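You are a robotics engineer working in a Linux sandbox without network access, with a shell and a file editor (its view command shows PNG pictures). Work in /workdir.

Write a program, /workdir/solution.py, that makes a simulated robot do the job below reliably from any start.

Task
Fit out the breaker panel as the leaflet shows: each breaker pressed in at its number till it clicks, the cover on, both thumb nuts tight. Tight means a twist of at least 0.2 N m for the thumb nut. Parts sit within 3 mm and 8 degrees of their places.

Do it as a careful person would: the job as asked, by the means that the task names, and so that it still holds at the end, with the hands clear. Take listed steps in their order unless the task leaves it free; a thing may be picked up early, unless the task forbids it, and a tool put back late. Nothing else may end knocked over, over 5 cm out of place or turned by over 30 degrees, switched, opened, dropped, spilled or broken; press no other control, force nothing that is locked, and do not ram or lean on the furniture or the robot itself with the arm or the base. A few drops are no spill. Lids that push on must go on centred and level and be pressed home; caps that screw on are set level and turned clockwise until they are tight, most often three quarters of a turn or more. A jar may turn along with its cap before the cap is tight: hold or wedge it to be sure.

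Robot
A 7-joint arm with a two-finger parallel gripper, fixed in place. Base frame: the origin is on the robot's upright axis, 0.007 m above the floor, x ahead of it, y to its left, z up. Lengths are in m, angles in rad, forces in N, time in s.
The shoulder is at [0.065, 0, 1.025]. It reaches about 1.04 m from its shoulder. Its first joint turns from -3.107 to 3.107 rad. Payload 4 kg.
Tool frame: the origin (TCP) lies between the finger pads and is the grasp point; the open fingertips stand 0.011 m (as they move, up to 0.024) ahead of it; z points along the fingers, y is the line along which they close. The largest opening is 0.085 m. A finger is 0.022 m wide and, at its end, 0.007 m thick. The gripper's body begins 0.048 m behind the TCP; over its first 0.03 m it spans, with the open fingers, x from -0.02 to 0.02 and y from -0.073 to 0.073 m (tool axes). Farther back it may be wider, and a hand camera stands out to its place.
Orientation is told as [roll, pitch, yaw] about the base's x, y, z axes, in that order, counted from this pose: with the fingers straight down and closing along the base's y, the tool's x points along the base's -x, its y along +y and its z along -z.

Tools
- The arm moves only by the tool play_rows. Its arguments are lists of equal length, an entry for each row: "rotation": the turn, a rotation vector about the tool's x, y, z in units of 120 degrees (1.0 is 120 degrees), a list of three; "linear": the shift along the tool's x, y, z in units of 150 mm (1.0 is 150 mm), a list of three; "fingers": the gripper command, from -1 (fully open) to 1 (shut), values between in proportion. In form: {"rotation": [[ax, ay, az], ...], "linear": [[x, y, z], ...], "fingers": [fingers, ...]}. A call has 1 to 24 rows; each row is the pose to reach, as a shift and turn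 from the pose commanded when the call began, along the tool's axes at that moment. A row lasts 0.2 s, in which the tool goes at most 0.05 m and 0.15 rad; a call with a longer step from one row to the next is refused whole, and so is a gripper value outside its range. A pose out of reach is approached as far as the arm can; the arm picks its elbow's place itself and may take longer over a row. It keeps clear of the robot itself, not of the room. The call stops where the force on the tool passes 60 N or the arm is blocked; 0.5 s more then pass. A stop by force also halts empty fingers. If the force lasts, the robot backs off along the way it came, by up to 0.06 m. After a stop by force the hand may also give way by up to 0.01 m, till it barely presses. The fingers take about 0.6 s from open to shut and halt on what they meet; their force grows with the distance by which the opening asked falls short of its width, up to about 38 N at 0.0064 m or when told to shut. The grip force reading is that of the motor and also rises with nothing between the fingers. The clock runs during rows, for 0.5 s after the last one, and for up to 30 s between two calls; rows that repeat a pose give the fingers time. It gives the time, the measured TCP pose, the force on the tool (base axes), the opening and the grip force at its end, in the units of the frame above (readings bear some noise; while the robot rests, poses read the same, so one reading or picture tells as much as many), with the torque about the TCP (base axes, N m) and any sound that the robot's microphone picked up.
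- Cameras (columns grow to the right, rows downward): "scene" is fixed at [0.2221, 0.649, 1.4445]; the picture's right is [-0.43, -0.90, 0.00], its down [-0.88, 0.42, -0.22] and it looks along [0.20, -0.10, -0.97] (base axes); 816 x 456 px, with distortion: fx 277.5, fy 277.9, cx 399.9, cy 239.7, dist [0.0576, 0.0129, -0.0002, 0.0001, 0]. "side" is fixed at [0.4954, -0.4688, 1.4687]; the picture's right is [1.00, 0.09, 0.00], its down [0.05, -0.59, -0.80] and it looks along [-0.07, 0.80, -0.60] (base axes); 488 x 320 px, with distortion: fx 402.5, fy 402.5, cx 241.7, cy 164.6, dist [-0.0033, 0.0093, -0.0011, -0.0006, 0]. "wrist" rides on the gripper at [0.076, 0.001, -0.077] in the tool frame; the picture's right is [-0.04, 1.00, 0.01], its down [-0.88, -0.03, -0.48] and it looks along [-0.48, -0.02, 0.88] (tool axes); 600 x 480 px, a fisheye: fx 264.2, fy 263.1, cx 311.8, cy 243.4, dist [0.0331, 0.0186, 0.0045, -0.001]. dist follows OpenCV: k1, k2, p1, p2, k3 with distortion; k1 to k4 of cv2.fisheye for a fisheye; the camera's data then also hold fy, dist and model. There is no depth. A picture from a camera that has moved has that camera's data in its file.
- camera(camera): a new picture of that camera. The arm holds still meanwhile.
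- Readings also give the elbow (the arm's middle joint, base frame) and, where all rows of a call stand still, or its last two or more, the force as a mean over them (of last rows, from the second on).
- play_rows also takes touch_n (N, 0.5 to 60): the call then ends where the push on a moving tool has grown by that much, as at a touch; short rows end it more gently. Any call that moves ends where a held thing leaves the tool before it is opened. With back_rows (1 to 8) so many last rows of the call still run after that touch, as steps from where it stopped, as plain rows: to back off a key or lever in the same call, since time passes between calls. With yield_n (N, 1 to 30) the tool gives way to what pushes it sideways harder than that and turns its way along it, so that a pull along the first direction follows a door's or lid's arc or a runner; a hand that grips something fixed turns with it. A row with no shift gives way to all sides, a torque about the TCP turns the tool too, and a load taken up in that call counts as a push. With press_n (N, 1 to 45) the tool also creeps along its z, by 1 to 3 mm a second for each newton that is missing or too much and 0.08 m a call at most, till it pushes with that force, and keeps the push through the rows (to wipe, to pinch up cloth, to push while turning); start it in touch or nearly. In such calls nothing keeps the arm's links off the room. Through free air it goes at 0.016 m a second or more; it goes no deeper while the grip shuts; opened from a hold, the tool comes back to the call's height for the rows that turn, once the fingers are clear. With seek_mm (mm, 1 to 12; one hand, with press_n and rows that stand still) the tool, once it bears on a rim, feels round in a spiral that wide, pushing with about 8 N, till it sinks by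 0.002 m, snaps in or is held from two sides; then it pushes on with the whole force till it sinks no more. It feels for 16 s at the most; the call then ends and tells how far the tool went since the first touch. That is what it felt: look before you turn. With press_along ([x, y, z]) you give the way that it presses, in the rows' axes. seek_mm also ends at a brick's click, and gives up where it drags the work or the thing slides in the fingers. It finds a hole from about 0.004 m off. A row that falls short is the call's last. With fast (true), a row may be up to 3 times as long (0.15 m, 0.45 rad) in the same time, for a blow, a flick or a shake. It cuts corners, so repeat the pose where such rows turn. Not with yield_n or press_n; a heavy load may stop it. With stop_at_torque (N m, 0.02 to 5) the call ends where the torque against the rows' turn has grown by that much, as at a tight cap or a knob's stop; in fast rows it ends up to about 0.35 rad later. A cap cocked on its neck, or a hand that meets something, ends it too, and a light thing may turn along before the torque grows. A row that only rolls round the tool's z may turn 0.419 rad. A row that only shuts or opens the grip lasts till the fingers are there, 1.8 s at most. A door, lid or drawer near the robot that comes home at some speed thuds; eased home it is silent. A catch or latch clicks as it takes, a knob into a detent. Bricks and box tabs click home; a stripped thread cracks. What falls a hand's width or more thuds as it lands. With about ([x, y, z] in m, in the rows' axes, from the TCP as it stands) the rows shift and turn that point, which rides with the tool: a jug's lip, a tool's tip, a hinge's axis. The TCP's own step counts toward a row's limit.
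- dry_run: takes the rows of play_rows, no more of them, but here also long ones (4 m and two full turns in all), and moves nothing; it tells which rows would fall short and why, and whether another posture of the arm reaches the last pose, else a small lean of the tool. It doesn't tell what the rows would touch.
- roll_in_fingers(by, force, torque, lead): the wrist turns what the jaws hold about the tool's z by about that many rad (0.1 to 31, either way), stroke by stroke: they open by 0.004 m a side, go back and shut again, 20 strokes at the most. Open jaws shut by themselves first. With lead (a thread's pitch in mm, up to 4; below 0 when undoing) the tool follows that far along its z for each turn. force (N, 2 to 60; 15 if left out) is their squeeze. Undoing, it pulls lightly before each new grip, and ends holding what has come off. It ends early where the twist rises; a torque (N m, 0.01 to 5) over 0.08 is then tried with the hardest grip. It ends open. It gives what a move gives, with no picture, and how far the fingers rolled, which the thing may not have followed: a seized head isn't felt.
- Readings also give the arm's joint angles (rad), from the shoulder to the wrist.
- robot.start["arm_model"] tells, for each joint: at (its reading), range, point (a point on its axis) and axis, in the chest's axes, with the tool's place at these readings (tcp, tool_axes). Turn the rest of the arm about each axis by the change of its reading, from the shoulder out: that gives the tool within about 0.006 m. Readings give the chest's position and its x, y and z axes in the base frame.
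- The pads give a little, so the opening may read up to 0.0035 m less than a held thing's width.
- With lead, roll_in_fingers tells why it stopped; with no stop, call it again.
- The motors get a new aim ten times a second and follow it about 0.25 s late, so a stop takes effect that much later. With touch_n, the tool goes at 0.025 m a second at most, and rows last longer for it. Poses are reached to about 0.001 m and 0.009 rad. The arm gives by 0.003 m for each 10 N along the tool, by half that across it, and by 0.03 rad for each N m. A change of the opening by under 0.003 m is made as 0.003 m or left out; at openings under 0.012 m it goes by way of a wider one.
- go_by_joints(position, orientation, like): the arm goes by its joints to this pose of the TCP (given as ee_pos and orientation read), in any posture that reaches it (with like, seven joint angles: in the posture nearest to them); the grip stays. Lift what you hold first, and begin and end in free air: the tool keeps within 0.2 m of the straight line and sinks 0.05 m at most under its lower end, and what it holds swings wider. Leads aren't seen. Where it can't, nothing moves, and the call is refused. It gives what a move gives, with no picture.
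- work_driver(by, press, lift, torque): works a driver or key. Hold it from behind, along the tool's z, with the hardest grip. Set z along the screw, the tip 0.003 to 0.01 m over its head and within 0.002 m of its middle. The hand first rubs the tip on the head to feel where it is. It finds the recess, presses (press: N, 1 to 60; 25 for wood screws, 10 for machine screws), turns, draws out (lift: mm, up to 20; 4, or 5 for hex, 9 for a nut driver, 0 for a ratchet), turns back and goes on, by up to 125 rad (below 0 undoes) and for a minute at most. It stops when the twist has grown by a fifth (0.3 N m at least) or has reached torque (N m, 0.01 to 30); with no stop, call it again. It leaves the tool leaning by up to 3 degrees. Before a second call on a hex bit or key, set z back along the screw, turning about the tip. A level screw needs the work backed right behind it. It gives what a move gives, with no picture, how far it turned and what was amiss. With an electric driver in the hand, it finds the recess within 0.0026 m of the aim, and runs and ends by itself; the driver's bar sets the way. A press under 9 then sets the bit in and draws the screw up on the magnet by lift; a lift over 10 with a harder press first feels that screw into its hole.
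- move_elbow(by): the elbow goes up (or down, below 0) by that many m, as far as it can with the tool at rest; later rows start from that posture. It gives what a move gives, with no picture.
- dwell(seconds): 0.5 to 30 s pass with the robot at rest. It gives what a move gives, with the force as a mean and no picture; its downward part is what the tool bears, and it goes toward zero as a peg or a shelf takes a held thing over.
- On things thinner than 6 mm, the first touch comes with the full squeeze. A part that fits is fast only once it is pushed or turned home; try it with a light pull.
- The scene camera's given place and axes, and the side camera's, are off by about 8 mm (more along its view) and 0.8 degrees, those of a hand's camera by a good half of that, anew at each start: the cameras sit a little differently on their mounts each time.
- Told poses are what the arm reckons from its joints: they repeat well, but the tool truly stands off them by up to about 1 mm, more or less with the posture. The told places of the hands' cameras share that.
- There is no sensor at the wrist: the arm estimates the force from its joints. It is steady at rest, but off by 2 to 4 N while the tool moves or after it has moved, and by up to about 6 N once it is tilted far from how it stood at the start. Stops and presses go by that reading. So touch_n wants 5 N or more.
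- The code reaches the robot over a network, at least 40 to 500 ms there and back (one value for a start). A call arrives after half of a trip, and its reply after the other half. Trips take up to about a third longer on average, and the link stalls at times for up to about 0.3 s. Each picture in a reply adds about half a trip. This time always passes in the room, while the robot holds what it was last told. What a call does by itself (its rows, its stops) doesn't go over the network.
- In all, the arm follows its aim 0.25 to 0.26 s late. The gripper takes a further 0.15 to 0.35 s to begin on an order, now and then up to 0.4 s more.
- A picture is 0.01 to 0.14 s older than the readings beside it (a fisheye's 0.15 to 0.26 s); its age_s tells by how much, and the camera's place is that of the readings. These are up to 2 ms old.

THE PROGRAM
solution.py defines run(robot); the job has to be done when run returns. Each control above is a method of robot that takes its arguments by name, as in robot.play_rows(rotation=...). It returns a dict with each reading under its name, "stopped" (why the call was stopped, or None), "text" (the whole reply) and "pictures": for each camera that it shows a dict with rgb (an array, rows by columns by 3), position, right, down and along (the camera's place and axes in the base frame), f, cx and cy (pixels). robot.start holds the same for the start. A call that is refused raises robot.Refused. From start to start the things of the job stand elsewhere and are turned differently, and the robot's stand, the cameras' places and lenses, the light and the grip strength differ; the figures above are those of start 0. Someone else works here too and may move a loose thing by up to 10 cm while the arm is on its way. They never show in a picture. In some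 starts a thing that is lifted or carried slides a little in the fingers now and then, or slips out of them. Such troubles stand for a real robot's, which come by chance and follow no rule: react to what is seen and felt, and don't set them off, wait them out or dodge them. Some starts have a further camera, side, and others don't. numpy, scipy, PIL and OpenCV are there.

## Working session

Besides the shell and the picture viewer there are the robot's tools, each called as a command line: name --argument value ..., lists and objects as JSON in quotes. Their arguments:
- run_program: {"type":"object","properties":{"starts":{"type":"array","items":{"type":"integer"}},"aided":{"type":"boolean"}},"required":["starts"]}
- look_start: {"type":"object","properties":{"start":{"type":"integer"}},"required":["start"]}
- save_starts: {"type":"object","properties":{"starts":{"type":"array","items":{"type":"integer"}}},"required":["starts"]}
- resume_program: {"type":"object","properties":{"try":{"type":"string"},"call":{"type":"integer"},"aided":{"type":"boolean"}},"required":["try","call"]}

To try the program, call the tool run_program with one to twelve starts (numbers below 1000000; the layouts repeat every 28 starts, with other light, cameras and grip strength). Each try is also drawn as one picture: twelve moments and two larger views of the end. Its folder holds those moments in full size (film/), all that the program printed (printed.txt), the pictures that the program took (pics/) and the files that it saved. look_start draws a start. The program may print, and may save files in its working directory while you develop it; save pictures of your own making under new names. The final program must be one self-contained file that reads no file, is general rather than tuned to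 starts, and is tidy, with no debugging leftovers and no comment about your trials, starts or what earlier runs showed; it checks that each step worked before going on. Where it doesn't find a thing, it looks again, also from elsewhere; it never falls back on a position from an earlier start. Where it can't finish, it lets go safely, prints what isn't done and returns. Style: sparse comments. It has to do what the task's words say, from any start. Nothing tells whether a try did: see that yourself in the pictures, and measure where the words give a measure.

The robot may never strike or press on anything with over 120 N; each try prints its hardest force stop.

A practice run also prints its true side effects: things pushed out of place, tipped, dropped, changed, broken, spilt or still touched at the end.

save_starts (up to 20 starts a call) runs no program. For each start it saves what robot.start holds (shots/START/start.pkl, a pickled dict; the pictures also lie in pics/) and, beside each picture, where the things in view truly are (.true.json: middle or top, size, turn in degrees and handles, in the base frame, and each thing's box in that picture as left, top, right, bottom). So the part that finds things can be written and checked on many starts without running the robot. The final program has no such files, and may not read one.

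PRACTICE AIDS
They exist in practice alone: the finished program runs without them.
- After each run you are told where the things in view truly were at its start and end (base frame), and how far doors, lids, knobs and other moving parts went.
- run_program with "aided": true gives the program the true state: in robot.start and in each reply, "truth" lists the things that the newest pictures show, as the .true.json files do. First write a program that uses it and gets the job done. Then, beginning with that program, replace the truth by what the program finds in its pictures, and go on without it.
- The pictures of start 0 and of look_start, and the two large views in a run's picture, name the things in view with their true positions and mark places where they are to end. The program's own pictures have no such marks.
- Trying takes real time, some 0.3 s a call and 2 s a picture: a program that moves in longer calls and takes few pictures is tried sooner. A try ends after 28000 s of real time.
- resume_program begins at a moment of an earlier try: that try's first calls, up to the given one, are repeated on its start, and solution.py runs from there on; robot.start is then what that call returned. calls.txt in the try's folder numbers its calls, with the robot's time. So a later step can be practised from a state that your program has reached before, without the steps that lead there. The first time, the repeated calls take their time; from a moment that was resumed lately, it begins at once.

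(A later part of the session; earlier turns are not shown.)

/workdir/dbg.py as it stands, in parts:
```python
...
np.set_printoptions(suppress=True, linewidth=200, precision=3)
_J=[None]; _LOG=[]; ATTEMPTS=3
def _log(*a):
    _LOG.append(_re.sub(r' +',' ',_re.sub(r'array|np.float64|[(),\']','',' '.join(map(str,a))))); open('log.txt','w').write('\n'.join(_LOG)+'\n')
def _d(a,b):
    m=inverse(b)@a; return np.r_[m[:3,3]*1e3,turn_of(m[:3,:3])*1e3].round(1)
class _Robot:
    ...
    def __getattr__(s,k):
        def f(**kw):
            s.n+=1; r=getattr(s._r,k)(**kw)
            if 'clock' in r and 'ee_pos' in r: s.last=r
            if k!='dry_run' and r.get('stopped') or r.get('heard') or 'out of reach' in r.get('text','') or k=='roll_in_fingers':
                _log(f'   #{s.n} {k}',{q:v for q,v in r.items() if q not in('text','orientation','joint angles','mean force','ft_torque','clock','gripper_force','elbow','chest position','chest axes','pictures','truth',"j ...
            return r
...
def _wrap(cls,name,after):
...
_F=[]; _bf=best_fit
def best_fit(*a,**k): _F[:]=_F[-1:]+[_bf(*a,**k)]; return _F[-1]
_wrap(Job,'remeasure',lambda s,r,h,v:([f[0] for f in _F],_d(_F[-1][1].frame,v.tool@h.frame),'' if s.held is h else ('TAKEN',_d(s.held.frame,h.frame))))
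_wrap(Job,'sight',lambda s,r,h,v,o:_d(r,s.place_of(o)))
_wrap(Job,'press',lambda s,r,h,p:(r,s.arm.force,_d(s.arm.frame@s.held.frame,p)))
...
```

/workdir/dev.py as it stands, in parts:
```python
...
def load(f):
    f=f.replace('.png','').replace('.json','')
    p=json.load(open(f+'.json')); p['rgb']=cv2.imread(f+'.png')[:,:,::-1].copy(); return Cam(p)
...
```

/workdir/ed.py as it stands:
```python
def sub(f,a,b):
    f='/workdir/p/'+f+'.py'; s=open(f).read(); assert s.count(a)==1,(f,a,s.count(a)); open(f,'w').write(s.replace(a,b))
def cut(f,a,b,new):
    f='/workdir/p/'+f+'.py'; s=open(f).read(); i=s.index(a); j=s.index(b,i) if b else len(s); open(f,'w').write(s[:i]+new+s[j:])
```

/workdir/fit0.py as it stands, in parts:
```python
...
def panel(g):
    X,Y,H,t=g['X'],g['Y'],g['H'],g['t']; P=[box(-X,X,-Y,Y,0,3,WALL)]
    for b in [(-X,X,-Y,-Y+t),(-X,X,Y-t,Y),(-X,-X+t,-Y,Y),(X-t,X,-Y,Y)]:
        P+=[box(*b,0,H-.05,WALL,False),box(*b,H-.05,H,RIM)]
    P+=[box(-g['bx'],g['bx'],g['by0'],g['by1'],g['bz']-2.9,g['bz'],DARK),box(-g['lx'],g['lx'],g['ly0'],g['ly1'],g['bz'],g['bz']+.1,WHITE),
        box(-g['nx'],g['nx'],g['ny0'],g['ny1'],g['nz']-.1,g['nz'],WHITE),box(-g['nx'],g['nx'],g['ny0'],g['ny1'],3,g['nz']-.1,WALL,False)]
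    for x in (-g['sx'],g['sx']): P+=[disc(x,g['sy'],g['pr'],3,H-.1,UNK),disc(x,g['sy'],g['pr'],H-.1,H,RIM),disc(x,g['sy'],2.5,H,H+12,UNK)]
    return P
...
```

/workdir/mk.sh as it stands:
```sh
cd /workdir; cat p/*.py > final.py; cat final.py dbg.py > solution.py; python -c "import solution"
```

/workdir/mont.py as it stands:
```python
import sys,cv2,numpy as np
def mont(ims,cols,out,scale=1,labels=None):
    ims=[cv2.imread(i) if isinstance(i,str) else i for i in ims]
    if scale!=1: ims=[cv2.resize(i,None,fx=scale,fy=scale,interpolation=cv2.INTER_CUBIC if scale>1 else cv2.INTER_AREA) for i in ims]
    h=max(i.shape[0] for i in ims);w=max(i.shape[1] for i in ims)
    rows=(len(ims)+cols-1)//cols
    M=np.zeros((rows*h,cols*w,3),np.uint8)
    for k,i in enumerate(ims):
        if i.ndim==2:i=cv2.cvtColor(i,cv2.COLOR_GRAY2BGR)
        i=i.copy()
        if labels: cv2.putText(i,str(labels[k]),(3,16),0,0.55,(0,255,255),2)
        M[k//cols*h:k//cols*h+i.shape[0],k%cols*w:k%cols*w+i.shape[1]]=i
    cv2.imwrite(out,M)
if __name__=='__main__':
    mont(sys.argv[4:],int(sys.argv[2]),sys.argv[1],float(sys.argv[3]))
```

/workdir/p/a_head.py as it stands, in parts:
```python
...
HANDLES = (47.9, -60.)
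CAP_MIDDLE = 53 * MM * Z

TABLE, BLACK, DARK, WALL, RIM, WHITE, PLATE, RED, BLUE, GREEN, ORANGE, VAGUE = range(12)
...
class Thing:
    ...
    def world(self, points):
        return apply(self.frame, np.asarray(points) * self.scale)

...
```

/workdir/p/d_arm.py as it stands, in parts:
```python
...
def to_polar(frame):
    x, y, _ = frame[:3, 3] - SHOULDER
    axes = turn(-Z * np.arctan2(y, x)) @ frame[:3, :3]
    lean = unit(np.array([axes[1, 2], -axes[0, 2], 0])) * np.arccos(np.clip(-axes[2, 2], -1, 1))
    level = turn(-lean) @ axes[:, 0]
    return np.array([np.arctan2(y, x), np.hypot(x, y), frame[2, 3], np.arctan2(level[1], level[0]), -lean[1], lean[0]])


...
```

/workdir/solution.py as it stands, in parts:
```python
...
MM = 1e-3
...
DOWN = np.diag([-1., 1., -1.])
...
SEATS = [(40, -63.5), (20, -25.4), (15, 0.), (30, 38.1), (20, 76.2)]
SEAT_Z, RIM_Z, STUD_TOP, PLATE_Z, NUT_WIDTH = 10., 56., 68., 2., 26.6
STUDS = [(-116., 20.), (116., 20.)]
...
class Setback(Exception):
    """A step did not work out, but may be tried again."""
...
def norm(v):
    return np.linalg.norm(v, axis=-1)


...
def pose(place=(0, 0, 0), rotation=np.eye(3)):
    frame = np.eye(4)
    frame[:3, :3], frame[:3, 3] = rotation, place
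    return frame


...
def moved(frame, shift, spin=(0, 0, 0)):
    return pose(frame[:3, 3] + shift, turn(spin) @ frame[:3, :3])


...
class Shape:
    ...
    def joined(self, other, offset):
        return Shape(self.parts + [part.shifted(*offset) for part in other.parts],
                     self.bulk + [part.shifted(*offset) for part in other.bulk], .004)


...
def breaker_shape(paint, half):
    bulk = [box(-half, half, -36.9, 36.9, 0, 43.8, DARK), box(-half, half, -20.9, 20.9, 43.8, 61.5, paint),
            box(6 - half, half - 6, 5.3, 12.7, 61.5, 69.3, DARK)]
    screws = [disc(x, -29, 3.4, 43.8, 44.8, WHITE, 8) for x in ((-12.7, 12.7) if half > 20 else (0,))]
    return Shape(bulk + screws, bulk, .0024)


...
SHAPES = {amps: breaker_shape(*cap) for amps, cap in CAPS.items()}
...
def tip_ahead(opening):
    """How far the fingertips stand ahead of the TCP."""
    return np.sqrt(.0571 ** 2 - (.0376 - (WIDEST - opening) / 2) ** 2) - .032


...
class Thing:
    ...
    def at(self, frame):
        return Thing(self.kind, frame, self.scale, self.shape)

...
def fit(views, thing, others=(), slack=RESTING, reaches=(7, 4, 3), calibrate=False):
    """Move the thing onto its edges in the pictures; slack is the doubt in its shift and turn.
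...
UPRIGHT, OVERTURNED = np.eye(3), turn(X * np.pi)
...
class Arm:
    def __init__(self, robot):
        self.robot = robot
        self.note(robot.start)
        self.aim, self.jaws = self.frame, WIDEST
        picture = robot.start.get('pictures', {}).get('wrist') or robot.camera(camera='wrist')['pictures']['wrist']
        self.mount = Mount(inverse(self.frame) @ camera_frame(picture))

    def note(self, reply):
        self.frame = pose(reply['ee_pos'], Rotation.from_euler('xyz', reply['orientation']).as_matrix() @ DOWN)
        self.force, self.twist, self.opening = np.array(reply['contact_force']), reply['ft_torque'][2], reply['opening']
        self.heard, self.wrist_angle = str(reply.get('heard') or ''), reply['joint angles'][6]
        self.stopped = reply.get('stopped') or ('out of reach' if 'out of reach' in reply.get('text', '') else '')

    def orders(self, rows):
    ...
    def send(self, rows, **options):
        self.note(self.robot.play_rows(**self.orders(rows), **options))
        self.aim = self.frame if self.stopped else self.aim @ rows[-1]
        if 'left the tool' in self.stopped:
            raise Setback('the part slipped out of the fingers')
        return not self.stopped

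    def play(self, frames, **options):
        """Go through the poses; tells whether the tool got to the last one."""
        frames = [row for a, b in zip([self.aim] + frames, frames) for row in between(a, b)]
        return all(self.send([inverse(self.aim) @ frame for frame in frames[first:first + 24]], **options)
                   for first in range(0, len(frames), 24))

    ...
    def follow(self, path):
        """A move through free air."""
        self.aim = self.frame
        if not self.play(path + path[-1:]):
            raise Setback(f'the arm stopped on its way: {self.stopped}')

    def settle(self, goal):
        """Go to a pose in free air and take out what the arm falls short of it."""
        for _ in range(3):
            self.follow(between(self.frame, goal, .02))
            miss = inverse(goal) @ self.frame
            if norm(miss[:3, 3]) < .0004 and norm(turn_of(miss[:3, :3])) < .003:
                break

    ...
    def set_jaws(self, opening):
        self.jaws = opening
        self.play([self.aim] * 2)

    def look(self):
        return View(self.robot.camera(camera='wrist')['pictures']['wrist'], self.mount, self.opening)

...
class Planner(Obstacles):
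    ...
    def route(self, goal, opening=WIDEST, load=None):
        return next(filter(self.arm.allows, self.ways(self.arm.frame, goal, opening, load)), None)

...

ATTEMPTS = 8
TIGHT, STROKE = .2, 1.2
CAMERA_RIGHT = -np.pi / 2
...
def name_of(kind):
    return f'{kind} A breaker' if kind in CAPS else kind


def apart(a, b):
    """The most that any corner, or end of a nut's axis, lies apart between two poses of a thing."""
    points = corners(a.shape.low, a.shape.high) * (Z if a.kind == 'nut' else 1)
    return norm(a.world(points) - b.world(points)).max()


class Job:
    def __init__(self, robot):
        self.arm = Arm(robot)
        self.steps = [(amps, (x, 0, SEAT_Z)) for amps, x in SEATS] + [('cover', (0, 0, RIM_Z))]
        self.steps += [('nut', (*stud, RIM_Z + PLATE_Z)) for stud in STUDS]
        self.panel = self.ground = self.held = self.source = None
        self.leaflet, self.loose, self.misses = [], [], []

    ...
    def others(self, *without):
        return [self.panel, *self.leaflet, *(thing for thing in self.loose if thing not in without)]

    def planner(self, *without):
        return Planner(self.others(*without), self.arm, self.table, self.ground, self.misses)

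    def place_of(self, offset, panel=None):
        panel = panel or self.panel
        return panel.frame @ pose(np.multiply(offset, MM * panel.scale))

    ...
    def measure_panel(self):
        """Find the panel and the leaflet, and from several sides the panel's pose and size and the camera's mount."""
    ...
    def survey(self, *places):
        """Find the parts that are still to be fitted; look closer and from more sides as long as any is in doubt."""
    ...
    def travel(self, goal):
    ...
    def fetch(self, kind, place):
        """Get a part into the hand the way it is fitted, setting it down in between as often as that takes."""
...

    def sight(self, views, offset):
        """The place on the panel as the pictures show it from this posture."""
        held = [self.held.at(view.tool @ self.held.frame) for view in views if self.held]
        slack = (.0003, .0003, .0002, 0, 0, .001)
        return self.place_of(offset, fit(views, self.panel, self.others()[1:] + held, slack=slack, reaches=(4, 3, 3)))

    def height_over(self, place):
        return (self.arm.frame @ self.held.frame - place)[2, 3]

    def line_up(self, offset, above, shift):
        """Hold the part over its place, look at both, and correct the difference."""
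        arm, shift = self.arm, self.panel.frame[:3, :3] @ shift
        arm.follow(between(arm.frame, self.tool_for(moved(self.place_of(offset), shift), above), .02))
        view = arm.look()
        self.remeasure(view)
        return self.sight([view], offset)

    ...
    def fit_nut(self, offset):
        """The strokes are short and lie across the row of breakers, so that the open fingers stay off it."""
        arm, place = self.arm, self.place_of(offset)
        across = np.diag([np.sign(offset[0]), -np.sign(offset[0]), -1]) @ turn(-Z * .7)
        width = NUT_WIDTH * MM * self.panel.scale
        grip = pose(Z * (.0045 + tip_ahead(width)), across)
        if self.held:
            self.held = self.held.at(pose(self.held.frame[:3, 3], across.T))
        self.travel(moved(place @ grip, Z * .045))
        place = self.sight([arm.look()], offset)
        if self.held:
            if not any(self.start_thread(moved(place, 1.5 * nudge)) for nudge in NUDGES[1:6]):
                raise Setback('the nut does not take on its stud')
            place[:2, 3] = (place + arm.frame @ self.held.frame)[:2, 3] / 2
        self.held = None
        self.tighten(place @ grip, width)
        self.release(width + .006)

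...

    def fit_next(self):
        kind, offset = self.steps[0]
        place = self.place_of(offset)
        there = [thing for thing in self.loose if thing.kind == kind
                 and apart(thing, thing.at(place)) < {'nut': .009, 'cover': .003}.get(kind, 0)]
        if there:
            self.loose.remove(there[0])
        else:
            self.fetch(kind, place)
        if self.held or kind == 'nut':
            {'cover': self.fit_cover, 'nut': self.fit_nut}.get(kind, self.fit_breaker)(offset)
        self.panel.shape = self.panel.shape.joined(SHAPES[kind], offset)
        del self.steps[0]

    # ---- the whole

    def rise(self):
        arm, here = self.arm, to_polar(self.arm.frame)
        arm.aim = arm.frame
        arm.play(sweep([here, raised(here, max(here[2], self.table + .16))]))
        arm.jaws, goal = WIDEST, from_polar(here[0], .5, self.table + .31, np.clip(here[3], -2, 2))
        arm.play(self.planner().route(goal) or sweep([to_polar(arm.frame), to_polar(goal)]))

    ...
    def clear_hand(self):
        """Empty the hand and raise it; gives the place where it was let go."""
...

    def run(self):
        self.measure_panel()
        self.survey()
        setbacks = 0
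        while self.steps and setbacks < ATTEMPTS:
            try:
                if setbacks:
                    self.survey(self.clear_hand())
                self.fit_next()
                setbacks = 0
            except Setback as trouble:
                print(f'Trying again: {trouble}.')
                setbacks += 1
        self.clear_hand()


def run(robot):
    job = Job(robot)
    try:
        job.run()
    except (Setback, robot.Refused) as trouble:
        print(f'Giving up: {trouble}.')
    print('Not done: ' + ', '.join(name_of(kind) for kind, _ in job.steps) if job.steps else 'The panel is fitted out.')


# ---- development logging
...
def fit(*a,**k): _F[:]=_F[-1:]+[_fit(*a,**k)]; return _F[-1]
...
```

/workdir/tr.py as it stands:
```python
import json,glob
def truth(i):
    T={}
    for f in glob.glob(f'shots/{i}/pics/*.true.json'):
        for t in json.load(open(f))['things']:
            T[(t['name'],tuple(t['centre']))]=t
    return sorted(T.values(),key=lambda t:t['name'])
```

```bash
cd /workdir && python - <<'E'
from ed import *
sub('d_arm',"""        self.robot = robot
        self.note(robot.start)""","""        self.robot, self.popped = robot, False
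        self.note(robot.start)""")
sub('d_arm',"""        self.stopped = reply.get('stopped')""","""        self.popped |= 'pop' in self.heard
        self.stopped = reply.get('stopped')""")
sub('d_arm',"""        self.note(self.robot.play_rows(**self.orders(rows), **options))
""","""        try:
            self.note(self.robot.play_rows(**self.orders(rows), **options))
        except self.robot.Refused as refusal:
            raise Setback(f'a move was refused: {refusal}') from None
""")
cut('f_job',"    def sight(self","    def height_over","""    def sight(self, view, offset, *parts):
        \"\"\"The place on the panel as the picture shows it from this posture, past the parts in the way.\"\"\"
        parts = [*parts, self.held.at(view.tool @ self.held.frame)] if self.held else list(parts)
        slack = (.0003, .0003, .0002, 0, 0, .001)
        return self.place_of(offset, fit([view], self.panel, self.others()[1:] + parts, slack, (4, 3, 3)))

""")
sub('f_job',"return self.sight([view], offset)","return self.sight(view, offset)")
sub('f_job',"self.sight([arm.look()], offset)","self.sight(arm.look(), offset)")
cut('f_job',"    def fit_next(self","    # ---- the whole","""    def confirm(self, kind, offset):
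        \"\"\"See that the part sits in its place now that it is let go.\"\"\"
        view, part = self.arm.look(), Thing(kind, self.place_of(offset), self.panel.scale)
        part = part.at(self.sight(view, offset, part))
        score, seen = best_fit([view], [part], self.others(), slack=(.003, .003, .001, .01, .01, .03))
        if score < .4 or apart(seen, part) > .004:
            raise Setback(f'the {name_of(kind)} does not sit in its place')

    def press_again(self):
        \"\"\"Press on the fitted breakers with shut fingers, after one was heard to come loose.\"\"\"
        arm = self.arm
        for _, x in SEATS[:len(STEPS) - len(self.steps)]:
            cap = self.place_of((x, -7, SEAT_Z + CAP_TOP))
            touch = min((cap @ pose(Z * tip_ahead(0), way) for way in (OVERTURNED, DOWN)), key=strain)
            self.travel(moved(touch, Z * .04))
            arm.set_jaws(0)
            arm.settle(moved(touch, Z * .012))
            arm.send([pose()] * 24, press_n=42)
            arm.send([pose(-Z * .03), pose(-Z * .06)])
        arm.popped = False

    def fit_next(self):
        kind, offset = self.steps[0]
        place = self.place_of(offset)
        there = [thing for thing in self.loose if thing.kind == kind
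                 and apart(thing, thing.at(place)) < {'nut': .009, 'cover': .003}.get(kind, 0)]
        if there:
            self.loose.remove(there[0])
        else:
            self.fetch(kind, place)
        if self.held or kind == 'nut':
            {'cover': self.fit_cover, 'nut': self.fit_nut}.get(kind, self.fit_breaker)(offset)
            self.confirm(kind, offset)
        self.panel.shape = self.panel.shape.joined(SHAPES[kind], offset)
        del self.steps[0]
        if self.arm.popped:
            self.press_again()

""")
cut('f_job',"        self.steps = [(amps, (x, 0, SEAT_Z))","        self.panel = self.ground","        self.steps = list(STEPS)\n")
sub('f_job',"ATTEMPTS = 8\n","""STEPS = [*((amps, (x, 0, SEAT_Z)) for amps, x in SEATS), ('cover', (0, 0, RIM_Z)),
         *(('nut', (*stud, RIM_Z + PLATE_Z)) for stud in STUDS)]
ATTEMPTS = 8
""")
sub('a_head',"CAP_MIDDLE = 53 * MM * Z\n","CAP_TOP, CAP_MIDDLE = 61.5, 53 * MM * Z\n")
sub('a_head',"43.8, 61.5, paint","43.8, CAP_TOP, paint"); sub('a_head',"12.7, 61.5, 69.3","12.7, CAP_TOP, 69.3")
cut('f_job',"    def run(self):",None,"""    def run(self):
        setbacks = 0
        while self.steps and setbacks < ATTEMPTS:
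            try:
                if not self.panel:
                    self.measure_panel()
                    self.survey()
                elif setbacks:
                    self.survey(self.clear_hand())
                self.fit_next()
                setbacks = 0
            except Setback as trouble:
                print(f'Setback: {trouble}.')
                setbacks += 1
        if self.panel:
            with contextlib.suppress(Setback):
                self.clear_hand()


def run(robot):
    job = Job(robot)
    job.run()
    left = ', '.join(name_of(kind) for kind, _ in job.steps)
    print(f'Not done: {left}.' if left else 'The panel is fitted out.')
""")
s=open('dbg.py').read()
s=s.replace("_wrap(Job,'sight',lambda s,r,h,v,o:","_wrap(Job,'confirm',lambda s,r,h,k,o:(k,_F[-1][0],_d(_F[-1][1].frame,s.place_of(o))))\n_wrap(Job,'press_again',lambda s,r,h:1)\n_wrap(Job,'sight',lambda s,r,h,v,o,*a:")
s=s.replace("            if 'clock' in r and 'ee_pos' in r: s.last=r\n","            if 'clock' in r and 'ee_pos' in r: s.last=r\n            if r.get('truth'): s.truth.append((s.n,r['truth']))\n").replace('ATTEMPTS=3','ATTEMPTS=4')
open('dbg.py','w').write(s)
open('drop.py','w').write('''
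# ---- development only: let go of parts on the way, to practise finding them again
import random as _rnd, pickle as _pk
_Q={'b':[.4,2],'cover':[.8,1],'nut':[.6,2]}
_travel=Job.travel
def _t(s,goal):
    q=s.held and _Q.get(s.held.kind,_Q['b'])
    if q and q[1] and norm((goal[:3,3]-s.panel.centre)[:2])<.14 and _rnd.random()<q[0]:
        q[1]-=1; arm=s.arm; path=s.planner().route(goal,arm.opening,s.held); k=int(len(path)*_rnd.uniform(.45,.95))
        arm.follow(path[:k]); arm.jaws=arm.opening+.012; _log(f'#{arm.robot.n} DROP {s.held.kind} {k}/{len(path)}')
        arm.play((path+path[-1:]*3)[k:k+4]); raise Setback('let go on purpose')
    _travel(s,goal)
Job.travel=_t
_wrap(Job,'survey',lambda s,r,h,*a:_pk.dump(s.arm.robot.truth,open('truth.pkl','wb')))
_conf=Job.confirm
def _c(s,k,o):
    _conf(s,k,o)
    if k==15 and _rnd.random()<.3: s.arm.popped=True
Job.confirm=_c
''')
E
sh mk.sh; cat drop.py >> solution.py; python -c "import solution"; python -c "
import json; print(json.load(open('/workdir/shots/47/pics/000_wrist.true.json')))" | cut -c1-600
```

```text
{'time_s': 0.0, 'things': [{'name': 'panel cover', 'centre': [0.61, 0.238, 0.743], 'size': [0.27, 0.172, 0.02], 'yaw': -36.0, 'tilt': 0, 'foot_top_z': [0.733, 0.753], 'box': [249, 213, 386, 335]}, {'name': 'forty amp breaker', 'centre': [0.144, 0.689, 0.758], 'size': [0.049, 0.073, 0.069], 'yaw': -142.0, 'tilt': 90, 'foot_top_z': [0.733, 0.783], 'box': [500, 47, 561, 116]}, {'name': 'twenty amp breaker', 'centre': [0.024, 0.649, 0.746], 'size': [0.024, 0.073, 0.069], 'yaw': -29.0, 'tilt': 90, 'foot_top_z': [0.733, 0.758], 'box': [485, 1, 545, 65]}, {'name': 'fifteen amp breaker', 'centre': [0.
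```

run_program --starts '[0,1,2,3,4,5,6,7,8,9,10,11]' --aided true

```text
start 0: the program ran to its end; ended at 2110 s after 1162 calls; force stops 0; side effects: none; picture: runs/022_start0/film.png
truly, at the start (base frame, m): panel cover middle [0.684, 0.219, 0.743], turned -40.0 degrees; forty amp breaker middle [0.418, 0.618, 0.758], turned 171.0 degrees; twenty amp breaker middle [0.2, 0.439, 0.745], turned -106.0 degrees; fifteen amp breaker middle [0.085, 0.687, 0.745], turned -67.0 degrees; thirty amp breaker middle [0.239, 0.753, 0.758], turned 91.0 degrees; twenty amp breaker middle [0.147, 0.585, 0.745], turned 103.0 degrees; thumb nut middle [0.437, 0.168, 0.741], turned -135.0 degrees; thumb nut middle [0.539, 0.078, 0.741], turned -164.0 degrees
truly, at the end (base frame, m): panel cover middle [0.419, 0.415, 0.798], turned -46.0 degrees; forty amp breaker middle [0.376, 0.46, 0.778], turned -46.0 degrees; twenty amp breaker middle [0.402, 0.433, 0.778], turned -46.0 degrees; fifteen amp breaker middle [0.42, 0.415, 0.778], turned -47.0 degrees; thirty amp breaker middle [0.446, 0.388, 0.778], turned -46.0 degrees; twenty amp breaker middle [0.472, 0.36, 0.778], turned -46.0 degrees; thumb nut middle [0.404, 0.418, 0.812], turned 47.0 degrees; thumb nut middle [0.354, 0.512, 0.798], turned -161.0 degrees
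Setback: let go on purpose.
Setback: let go on purpose.
Setback: let go on purpose.
Setback: let go on purpose.
Setback: let go on purpose.
Setback: the nut is not where it was.
Setback: no nut is seen.
Setback: no nut is seen.
Setback: no nut is seen.
LEFT ['nut'] 2204s

start 1: the program ran to its end; ended at 1748 s after 940 calls; force stops 0; side effects: none; picture: runs/022_start1/film.png
truly, at the start (base frame, m): panel cover middle [0.607, -0.196, 0.751], turned -99.0 degrees; forty amp breaker middle [0.575, 0.57, 0.766], turned 10.0 degrees; twenty amp breaker middle [0.398, 0.426, 0.753], turned -160.0 degrees; fifteen amp breaker middle [0.428, 0.591, 0.753], turned 90.0 degrees; thirty amp breaker middle [0.675, 0.452, 0.766], turned 78.0 degrees; twenty amp breaker middle [0.529, 0.431, 0.753], turned 180.0 degrees; thumb nut middle [0.383, -0.049, 0.749], turned -90.0 degrees; thumb nut middle [0.429, -0.146, 0.749], turned 42.0 degrees
truly, at the end (base frame, m): panel cover middle [0.528, 0.172, 0.808], turned -91.0 degrees; forty amp breaker middle [0.528, 0.238, 0.787], turned -91.0 degrees; twenty amp breaker middle [0.526, 0.096, 0.787], turned -91.0 degrees; fifteen amp breaker middle [0.527, 0.173, 0.787], turned -91.0 degrees; thirty amp breaker middle [0.526, 0.135, 0.787], turned -91.0 degrees; twenty amp breaker middle [0.528, 0.199, 0.787], turned -92.0 degrees; thumb nut middle [0.55, 0.292, 0.808], turned 67.0 degrees; thumb nut middle [0.545, 0.054, 0.808], turned -68.0 degrees; leaflet middle [0.895, 0.121, 0.864], turned -96.0 degrees
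Setback: let go on purpose.
Setback: let go on purpose.
Setback: the fingers met something beside the 40 A breaker.
Setback: let go on purpose.
Setback: let go on purpose.
Setback: let go on purpose.
Setback: the part slipped out of the fingers.
LEFT [] 1757s

start 2: the program ran to its end; ended at 911 s after 561 calls; force stops 0; side effects: none; picture: runs/022_start2/film.png
truly, at the start (base frame, m): panel cover middle [0.582, 0.173, 0.745], turned 124.0 degrees; forty amp breaker middle [0.142, 0.805, 0.76], turned -41.0 degrees; twenty amp breaker middle [0.104, 0.497, 0.747], turned 142.0 degrees; fifteen amp breaker middle [0.073, 0.723, 0.747], turned -22.0 degrees; thirty amp breaker middle [0.2, 0.66, 0.76], turned -170.0 degrees; twenty amp breaker middle [0.04, 0.567, 0.747], turned 54.0 degrees; thumb nut middle [0.33, 0.229, 0.743], turned -96.0 degrees; thumb nut middle [0.406, 0.09, 0.743], turned 176.0 degrees
truly, at the end (base frame, m): panel cover middle [0.582, 0.173, 0.745], turned 124.0 degrees; forty amp breaker middle [0.247, 0.46, 0.779], turned -45.0 degrees; twenty amp breaker middle [0.272, 0.435, 0.779], turned -45.0 degrees; fifteen amp breaker middle [0.289, 0.418, 0.779], turned -45.0 degrees; thirty amp breaker middle [0.315, 0.392, 0.779], turned -45.0 degrees; twenty amp breaker middle [0.193, 0.472, 0.775], turned -50.0 degrees; thumb nut middle [0.33, 0.229, 0.743], turned -96.0 degrees; thumb nut middle [0.406, 0.09, 0.743], turned 176.0 degrees; side beam middle [0.785, -0.293, 0.741], turned 45.0 degrees; side beam middle [0.817, -0.26, 0.741], turned 45.0 degrees; gable truss middle [0.85, -0.228, 0.764], turned -45.0 degrees
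Setback: let go on purpose.
Setback: there is no way to take the 20 A breaker.
Setback: the 20 A breaker is not where it was.
Setback: there is no way to take the 20 A breaker.
LEFT [20, 'cover', 'nut', 'nut'] 960s

start 3: the program ran to its end; ended at 1759 s after 961 calls; force stops 0; side effects: none; picture: runs/022_start3/film.png
truly, at the start (base frame, m): panel cover middle [0.589, -0.18, 0.742], turned -48.0 degrees; forty amp breaker middle [0.475, 0.585, 0.758], turned 61.0 degrees; twenty amp breaker middle [0.355, 0.494, 0.745], turned -53.0 degrees; fifteen amp breaker middle [0.34, 0.615, 0.745], turned -174.0 degrees; thirty amp breaker middle [0.662, 0.441, 0.758], turned -70.0 degrees; twenty amp breaker middle [0.504, 0.426, 0.745], turned 67.0 degrees; thumb nut middle [0.495, -0.005, 0.74], turned 7.0 degrees; thumb nut middle [0.406, -0.207, 0.74], turned -31.0 degrees; leaflet middle [0.868, 0.262, 0.865], turned -87.0 degrees
truly, at the end (base frame, m): 
Setback: let go on purpose.
Setback: the 20 A breaker is not in the fingers as it should be.
Setback: let go on purpose.
Setback: let go on purpose.
Setback: let go on purpose.
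Setback: let go on purpose.
Setback: there is no way to take the nut.
Setback: the nut is not where it was.
LEFT ['nut', 'nut'] 2104s

start 4: the program ran to its end; ended at 7 s after 4 calls; force stops 0; side effects: none; picture: runs/022_start4/film.png
truly, at the start (base frame, m): panel cover middle [0.629, 0.398, 0.745], turned -135.0 degrees; forty amp breaker middle [0.074, 0.805, 0.759], turned 125.0 degrees; twenty amp breaker middle [0.069, 0.538, 0.769], turned -32.0 degrees; fifteen amp breaker middle [-0.038, 0.57, 0.747], turned -77.0 degrees; thirty amp breaker middle [0.177, 0.726, 0.759], turned 112.0 degrees; twenty amp breaker middle [-0.126, 0.619, 0.747], turned 52.0 degrees; thumb nut middle [0.398, 0.272, 0.743], turned 25.0 degrees; thumb nut middle [0.382, 0.141, 0.743], turned 176.0 degrees
truly, at the end (base frame, m): panel cover middle [0.629, 0.398, 0.745], turned -135.0 degrees; forty amp breaker middle [0.074, 0.805, 0.759], turned 125.0 degrees; twenty amp breaker middle [0.069, 0.538, 0.769], turned -32.0 degrees; fifteen amp breaker middle [-0.038, 0.57, 0.747], turned -77.0 degrees; thirty amp breaker middle [0.177, 0.726, 0.759], turned 112.0 degrees; twenty amp breaker middle [-0.126, 0.619, 0.747], turned 52.0 degrees; thumb nut middle [0.398, 0.272, 0.743], turned 25.0 degrees; thumb nut middle [0.382, 0.141, 0.743], turned 176.0 degrees
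Setback: the arm stopped on its way: stopped in row 15: the arm was blocked (arm near the robot's body); the commanded pose is now the measured one.
Setback: the arm stopped on its way: stopped in row 2: the arm was blocked (arm near the robot's body); the commanded pose is now the measured one.
Setback: the arm stopped on its way: stopped in row 2: the arm was blocked (arm near the robot's body); the commanded pose is now the measured one.
Setback: the arm stopped on its way: stopped in row 2: the arm was blocked (arm near the robot's body); the commanded pose is now the measured one.
LEFT [40, 20, 15, 30, 20, 'cover', 'nut', 'nut'] 4s

start 5: the program ran to its end; ended at 1373 s after 792 calls; force stops 0; side effects: none; picture: runs/022_start5/film.png
truly, at the start (base frame, m): panel cover middle [0.668, 0.25, 0.753], turned 118.0 degrees; forty amp breaker middle [0.161, 0.881, 0.768], turned -33.0 degrees; twenty amp breaker middle [0.093, 0.488, 0.755], turned 127.0 degrees; fifteen amp breaker middle [0.057, 0.63, 0.779], turned -66.0 degrees; thirty amp breaker middle [0.141, 0.698, 0.768], turned 116.0 degrees; twenty amp breaker middle [-0.015, 0.699, 0.755], turned -41.0 degrees; thumb nut middle [0.417, 0.26, 0.751], turned 154.0 degrees; thumb nut middle [0.494, 0.164, 0.751], turned -77.0 degrees
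truly, at the end (base frame, m): panel cover middle [0.315, 0.475, 0.811], turned -47.0 degrees; forty amp breaker middle [0.269, 0.524, 0.79], turned -47.0 degrees; twenty amp breaker middle [0.297, 0.495, 0.79], turned -47.0 degrees; fifteen amp breaker middle [0.315, 0.475, 0.79], turned -47.0 degrees; thirty amp breaker middle [0.342, 0.446, 0.79], turned -47.0 degrees; twenty amp breaker middle [0.37, 0.417, 0.79], turned -47.0 degrees; thumb nut middle [0.246, 0.579, 0.811], turned 13.0 degrees; thumb nut middle [0.414, 0.4, 0.811], turned -57.0 degrees; leaflet middle [0.476, 0.691, 0.884], turned -28.0 degrees
Setback: let go on purpose.
Setback: let go on purpose.
LEFT [] 1330s

start 6: the program ran to its end; ended at 1544 s after 941 calls; force stops 0; side effects: none; picture: runs/022_start6/film.png
truly, at the start (base frame, m): panel cover middle [0.763, 0.119, 0.759], turned 156.0 degrees; forty amp breaker middle [0.233, 0.741, 0.775], turned 57.0 degrees; twenty amp breaker middle [0.223, 0.436, 0.761], turned -57.0 degrees; fifteen amp breaker middle [0.197, 0.537, 0.761], turned 78.0 degrees; thirty amp breaker middle [0.297, 0.554, 0.775], turned -41.0 degrees; twenty amp breaker middle [0.168, 0.652, 0.785], turned -59.0 degrees; thumb nut middle [0.382, 0.169, 0.757], turned -121.0 degrees; thumb nut middle [0.491, 0.126, 0.757], turned -131.0 degrees
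truly, at the end (base frame, m): panel cover middle [0.44, 0.376, 0.818], turned -52.0 degrees; forty amp breaker middle [0.398, 0.43, 0.796], turned -52.0 degrees; twenty amp breaker middle [0.423, 0.399, 0.796], turned -51.0 degrees; fifteen amp breaker middle [0.44, 0.378, 0.796], turned -51.0 degrees; thirty amp breaker middle [0.464, 0.346, 0.796], turned -52.0 degrees; twenty amp breaker middle [0.489, 0.315, 0.796], turned -51.0 degrees; thumb nut middle [0.401, 0.408, 0.833], turned 11.0 degrees; thumb nut middle [0.467, 0.327, 0.833], turned -40.0 degrees
Setback: let go on purpose.
Setback: the part slipped out of the fingers.
Setback: let go on purpose.
Setback: let go on purpose.
Setback: let go on purpose.
Setback: let go on purpose.
Setback: no nut is seen.
Setback: no nut is seen.
LEFT ['nut', 'nut'] 1901s

start 7: the program ran to its end; ended at 1515 s after 834 calls; force stops 0; side effects: none; picture: runs/022_start7/film.png
truly, at the start (base frame, m): panel cover middle [0.565, -0.266, 0.745], turned -98.0 degrees; forty amp breaker middle [0.518, 0.307, 0.76], turned 82.0 degrees; twenty amp breaker middle [0.349, 0.304, 0.747], turned -92.0 degrees; fifteen amp breaker middle [0.343, 0.167, 0.747], turned -175.0 degrees; thirty amp breaker middle [0.566, 0.446, 0.76], turned 105.0 degrees; twenty amp breaker middle [0.413, 0.432, 0.747], turned -53.0 degrees; thumb nut middle [0.338, -0.229, 0.743], turned -36.0 degrees; thumb nut middle [0.439, -0.31, 0.743], turned 123.0 degrees
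truly, at the end (base frame, m): panel cover middle [0.476, 0.063, 0.8], turned -84.0 degrees; forty amp breaker middle [0.47, 0.125, 0.78], turned -83.0 degrees; twenty amp breaker middle [0.474, 0.087, 0.78], turned -84.0 degrees; fifteen amp breaker middle [0.476, 0.062, 0.78], turned -84.0 degrees; thirty amp breaker middle [0.48, 0.025, 0.78], turned -84.0 degrees; twenty amp breaker middle [0.484, -0.013, 0.78], turned -84.0 degrees; thumb nut middle [0.484, 0.18, 0.8], turned -68.0 degrees; thumb nut middle [0.509, -0.051, 0.8], turned -68.0 degrees; leaflet middle [0.802, 0.164, 0.877], turned -79.0 degrees
Setback: let go on purpose.
Setback: let go on purpose.
Setback: let go on purpose.
Setback: let go on purpose.
LEFT [] 1584s

start 8: the program ran to its end; ended at 1507 s after 811 calls; force stops 0; side effects: none; picture: runs/022_start8/film.png
truly, at the start (base frame, m): panel cover middle [0.61, -0.318, 0.747], turned -74.0 degrees; forty amp breaker middle [0.662, 0.39, 0.762], turned 8.0 degrees; twenty amp breaker middle [0.398, 0.25, 0.75], turned -78.0 degrees; fifteen amp breaker middle [0.53, 0.298, 0.75], turned 126.0 degrees; thirty amp breaker middle [0.662, 0.227, 0.762], turned -47.0 degrees; twenty amp breaker middle [0.435, 0.492, 0.75], turned 5.0 degrees; thumb nut middle [0.347, -0.182, 0.745], turned -161.0 degrees; thumb nut middle [0.428, -0.341, 0.745], turned -26.0 degrees
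truly, at the end (base frame, m): panel cover middle [0.512, 0.08, 0.802], turned -95.0 degrees; forty amp breaker middle [0.517, 0.141, 0.781], turned -94.0 degrees; twenty amp breaker middle [0.514, 0.104, 0.781], turned -95.0 degrees; fifteen amp breaker middle [0.512, 0.08, 0.781], turned -95.0 degrees; thirty amp breaker middle [0.509, 0.043, 0.781], turned -94.0 degrees; twenty amp breaker middle [0.506, 0.006, 0.781], turned -94.0 degrees; thumb nut middle [0.54, 0.191, 0.802], turned 38.0 degrees; thumb nut middle [0.523, -0.035, 0.802], turned -126.0 degrees; leaflet middle [0.848, 0.036, 0.867], turned -106.0 degrees
Setback: let go on purpose.
Setback: let go on purpose.
Setback: let go on purpose.
Setback: let go on purpose.
LEFT [] 1550s

start 9: the program ran to its end; ended at 1543 s after 888 calls; force stops 0; side effects: none; picture: runs/022_start9/film.png
truly, at the start (base frame, m): panel cover middle [0.667, -0.222, 0.746], turned 2.0 degrees; forty amp breaker middle [0.505, 0.366, 0.761], turned -7.0 degrees; twenty amp breaker middle [0.369, 0.349, 0.748], turned -71.0 degrees; fifteen amp breaker middle [0.301, 0.427, 0.748], turned 39.0 degrees; thirty amp breaker middle [0.546, 0.478, 0.761], turned -63.0 degrees; twenty amp breaker middle [0.433, 0.501, 0.748], turned -4.0 degrees; thumb nut middle [0.384, -0.133, 0.744], turned -24.0 degrees; thumb nut middle [0.399, -0.202, 0.744], turned -47.0 degrees
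truly, at the end (base frame, m): panel cover middle [0.464, 0.156, 0.803], turned -85.0 degrees; forty amp breaker middle [0.458, 0.221, 0.782], turned -85.0 degrees; twenty amp breaker middle [0.461, 0.182, 0.782], turned -85.0 degrees; fifteen amp breaker middle [0.463, 0.156, 0.782], turned -85.0 degrees; thirty amp breaker middle [0.467, 0.117, 0.782], turned -85.0 degrees; twenty amp breaker middle [0.47, 0.078, 0.782], turned -85.0 degrees; thumb nut middle [0.657, 0.215, 0.749], turned 167.0 degrees; thumb nut middle [0.474, 0.278, 0.803], turned 146.0 degrees; leaflet middle [0.77, 0.309, 0.865], turned -83.0 degrees
Setback: let go on purpose.
Setback: let go on purpose.
Setback: the 20 A breaker is not in the fingers as it should be.
Setback: let go on purpose.
Setback: let go on purpose.
Setback: there is no way to take the nut.
Setback: there is no way to take the nut.
Setback: there is no way to take the nut.
Setback: there is no way to take the nut.
LEFT ['nut'] 1908s

start 10: the program ran to its end; ended at 1446 s after 856 calls; force stops 0; side effects: none; picture: runs/022_start10/film.png
truly, at the start (base frame, m): panel cover middle [0.703, 0.166, 0.754], turned -67.0 degrees; forty amp breaker middle [0.169, 0.777, 0.768], turned 92.0 degrees; twenty amp breaker middle [0.196, 0.54, 0.756], turned 147.0 degrees; fifteen amp breaker middle [0.166, 0.613, 0.756], turned -87.0 degrees; thirty amp breaker middle [0.404, 0.686, 0.768], turned -1.0 degrees; twenty amp breaker middle [0.081, 0.721, 0.756], turned 169.0 degrees; thumb nut middle [0.559, 0.077, 0.752], turned 41.0 degrees; thumb nut middle [0.521, 0.126, 0.752], turned -58.0 degrees
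truly, at the end (base frame, m): panel cover middle [0.607, 0.305, 0.797], turned -65.0 degrees; forty amp breaker middle [0.408, 0.467, 0.788], turned -52.0 degrees; twenty amp breaker middle [0.432, 0.438, 0.788], turned -52.0 degrees; fifteen amp breaker middle [0.447, 0.419, 0.788], turned -52.0 degrees; thirty amp breaker middle [0.47, 0.39, 0.788], turned -52.0 degrees; twenty amp breaker middle [0.493, 0.36, 0.788], turned -52.0 degrees; thumb nut middle [0.559, 0.077, 0.752], turned 41.0 degrees; thumb nut middle [0.521, 0.126, 0.752], turned -58.0 degrees
Setback: let go on purpose.
Setback: let go on purpose.
Setback: let go on purpose.
Setback: no cover is seen.
Setback: no cover is seen.
Setback: no cover is seen.
LEFT ['cover', 'nut', 'nut'] 1849s

start 11: the program ran to its end; ended at 2600 s after 1344 calls; force stops 0; side effects: panel nut1 on the floor; picture: runs/022_start11/film.png
truly, at the start (base frame, m): panel cover middle [0.646, -0.104, 0.755], turned -93.0 degrees; forty amp breaker middle [0.575, 0.555, 0.77], turned -146.0 degrees; twenty amp breaker middle [0.349, 0.407, 0.757], turned -73.0 degrees; fifteen amp breaker middle [0.39, 0.493, 0.757], turned 98.0 degrees; thirty amp breaker middle [0.537, 0.421, 0.77], turned 125.0 degrees; twenty amp breaker middle [0.472, 0.709, 0.757], turned -77.0 degrees; thumb nut middle [0.437, -0.023, 0.753], turned -58.0 degrees; thumb nut middle [0.43, -0.12, 0.753], turned 99.0 degrees
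truly, at the end (base frame, m): panel cover middle [0.516, 0.21, 0.813], turned -84.0 degrees; forty amp breaker middle [0.509, 0.273, 0.791], turned -84.0 degrees; twenty amp breaker middle [0.512, 0.234, 0.791], turned -84.0 degrees; fifteen amp breaker middle [0.515, 0.208, 0.791], turned -85.0 degrees; thirty amp breaker middle [0.519, 0.169, 0.791], turned -84.0 degrees; twenty amp breaker middle [0.523, 0.13, 0.791], turned -84.0 degrees; thumb nut middle [0.938, 0.558, 0.018], turned -67.0 degrees; thumb nut middle [0.524, 0.33, 0.813], turned 169.0 degrees
Setback: let go on purpose.
Setback: no 40 A breaker is seen.
Setback: the part slipped out of the fingers.
Setback: the 15 A breaker is not in the fingers as it should be.
Setback: the part slipped out of the fingers.
Setback: the part slipped out of the fingers.
Setback: the part slipped out of the fingers.
Setback: let go on purpose.
Setback: the nut does not get tight.
Setback: no nut is seen.
Setback: no nut is seen.
Setback: no nut is seen.
Setback: no nut is seen.
LEFT ['nut'] 2872s
```

```bash
cd /workdir; cat runs/022_start4/log.txt | cut -c1-250 | head -3; python - <<'E'
from dv import *
import re
for s in range(0,28):
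    st=pickle.load(open(f'shots/{s}/start.pkl','rb'))
    f=pose(st['ee_pos'],Rotation.from_euler('xyz',st['orientation']).as_matrix()@DOWN)
    c=np.array(st['pictures']['scene']['position'])
    pb=''
    for d in glob.glob(f'runs/*_start{s}/world.pkl')+glob.glob(f'runs/*_start{s+28}/world.pkl'): pb=to_polar(pickle.load(open(d,'rb'))[0][1])[:2].round(2)
    print(s,to_polar(f)[:4].round(2),'cam',c.round(2),'panel',pb,end=' |\n' if s%2 else ' | ')
E
```

```text
 #1 play_rows {stopped: "stopped in row 15: the arm was blocked arm near the robots body; the commanded pose is now the measured one" ee_pos: [-0.0644 0.4233 1.0748] contact_force: [-1.6 0.7 0.7] opening: 0.0853 stops so far: 1}
#1 SETBACK in measure_panel: the arm stopped on its way: stopped in row 15: the arm was blocked arm near the robots body; the commanded pose is now the measured one
 #2 play_rows {stopped: "stopped in row 2: the arm was blocked arm near the robots body; the commanded pose is now the measured one" ee_pos: [-0.0646 0.4243 1.075] contact_force: [-0.7 1.3 0.4] opening: 0.0853 stops so far: 2}
0 [1.57 0.46 1.06 1.57] cam [0.22 0.65 1.44] panel [0.86 0.55] | 1 [-0.41  0.46  1.03 -2.72] cam [0.4  0.64 1.45] panel [0.36 0.5 ] |
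2 [1.3  0.44 1.06 1.84] cam [0.22 0.65 1.45] panel [1.07 0.48] | 3 [0.58 0.49 1.02 2.56] cam [ 0.4  -0.64  1.29] panel [0.39 0.5 ] |
4 [1.86 0.39 1.08 1.29] cam [0.22 0.65 1.45] panel  | 5 [1.7  0.38 1.09 1.44] cam [0.22 0.65 1.45] panel [1.08 0.54] |
6 [0.27 0.44 1.02 2.87] cam [0.22 0.65 1.46] panel [0.78 0.54] | 7 [-0.38  0.41  1.11 -2.76] cam [0.22 0.5  1.45] panel [0.15 0.42] |
8 [0.39 0.4  1.1  2.75] cam [0.22 0.49 1.29] panel [0.17 0.46] | 9 [1.06 0.39 1.01 2.08] cam [0.4  0.64 1.45] panel [0.37 0.43] |
10 [0.1  0.43 1.04 3.04] cam [0.06 0.5  1.46] panel [0.82 0.57] | 11 [0.67 0.41 1.12 2.47] cam [0.23 0.65 1.3 ] panel [0.43 0.5 ] |
12 [0.51 0.41 1.12 2.63] cam [0.22 0.5  1.46] panel [1.09 0.55] | 13 [0.57 0.49 1.03 2.57] cam [0.06 0.5  1.45] panel [0.23 0.42] |
14 [0.98 0.42 1.01 2.16] cam [ 0.05 -0.49  1.29] panel [0.11 0.41] | 15 [0.41 0.4  1.04 2.73] cam [0.06 0.65 1.45] panel [0.94 0.49] |
16 [-0.73  0.41  1.09 -2.41] cam [0.4  0.5  1.29] panel [0.14 0.44] | 17 [1.01 0.42 1.11 2.13] cam [0.4  0.5  1.46] panel [1.03 0.47] |
18 [0.87 0.42 1.1  2.27] cam [0.05 0.5  1.29] panel [1.12 0.51] | 19 [1.5  0.45 1.02 1.64] cam [0.22 0.65 1.28] panel [1.03 0.51] |
20 [-1.17  0.43  1.08 -1.97] cam [ 0.22 -0.5   1.3 ] panel [-0.72  0.58] | 21 [0.85 0.48 1.02 2.29] cam [0.05 0.65 1.46] panel [0.08 0.41] |
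22 [0.88 0.4  1.03 2.26] cam [0.41 0.65 1.45] panel  | 23 [0.96 0.46 1.04 2.18] cam [0.4  0.5  1.45] panel  |
24 [1.14 0.41 1.09 1.99] cam [0.4  0.65 1.46] panel [1.19 0.49] | 25 [0.18 0.41 1.07 2.96] cam [0.23 0.5  1.46] panel  |
26 [0.72 0.41 1.11 2.42] cam [ 0.06 -0.5   1.46] panel  | 27 [0.72 0.38 1.02 2.42] cam [0.4  0.65 1.45] panel  |
```

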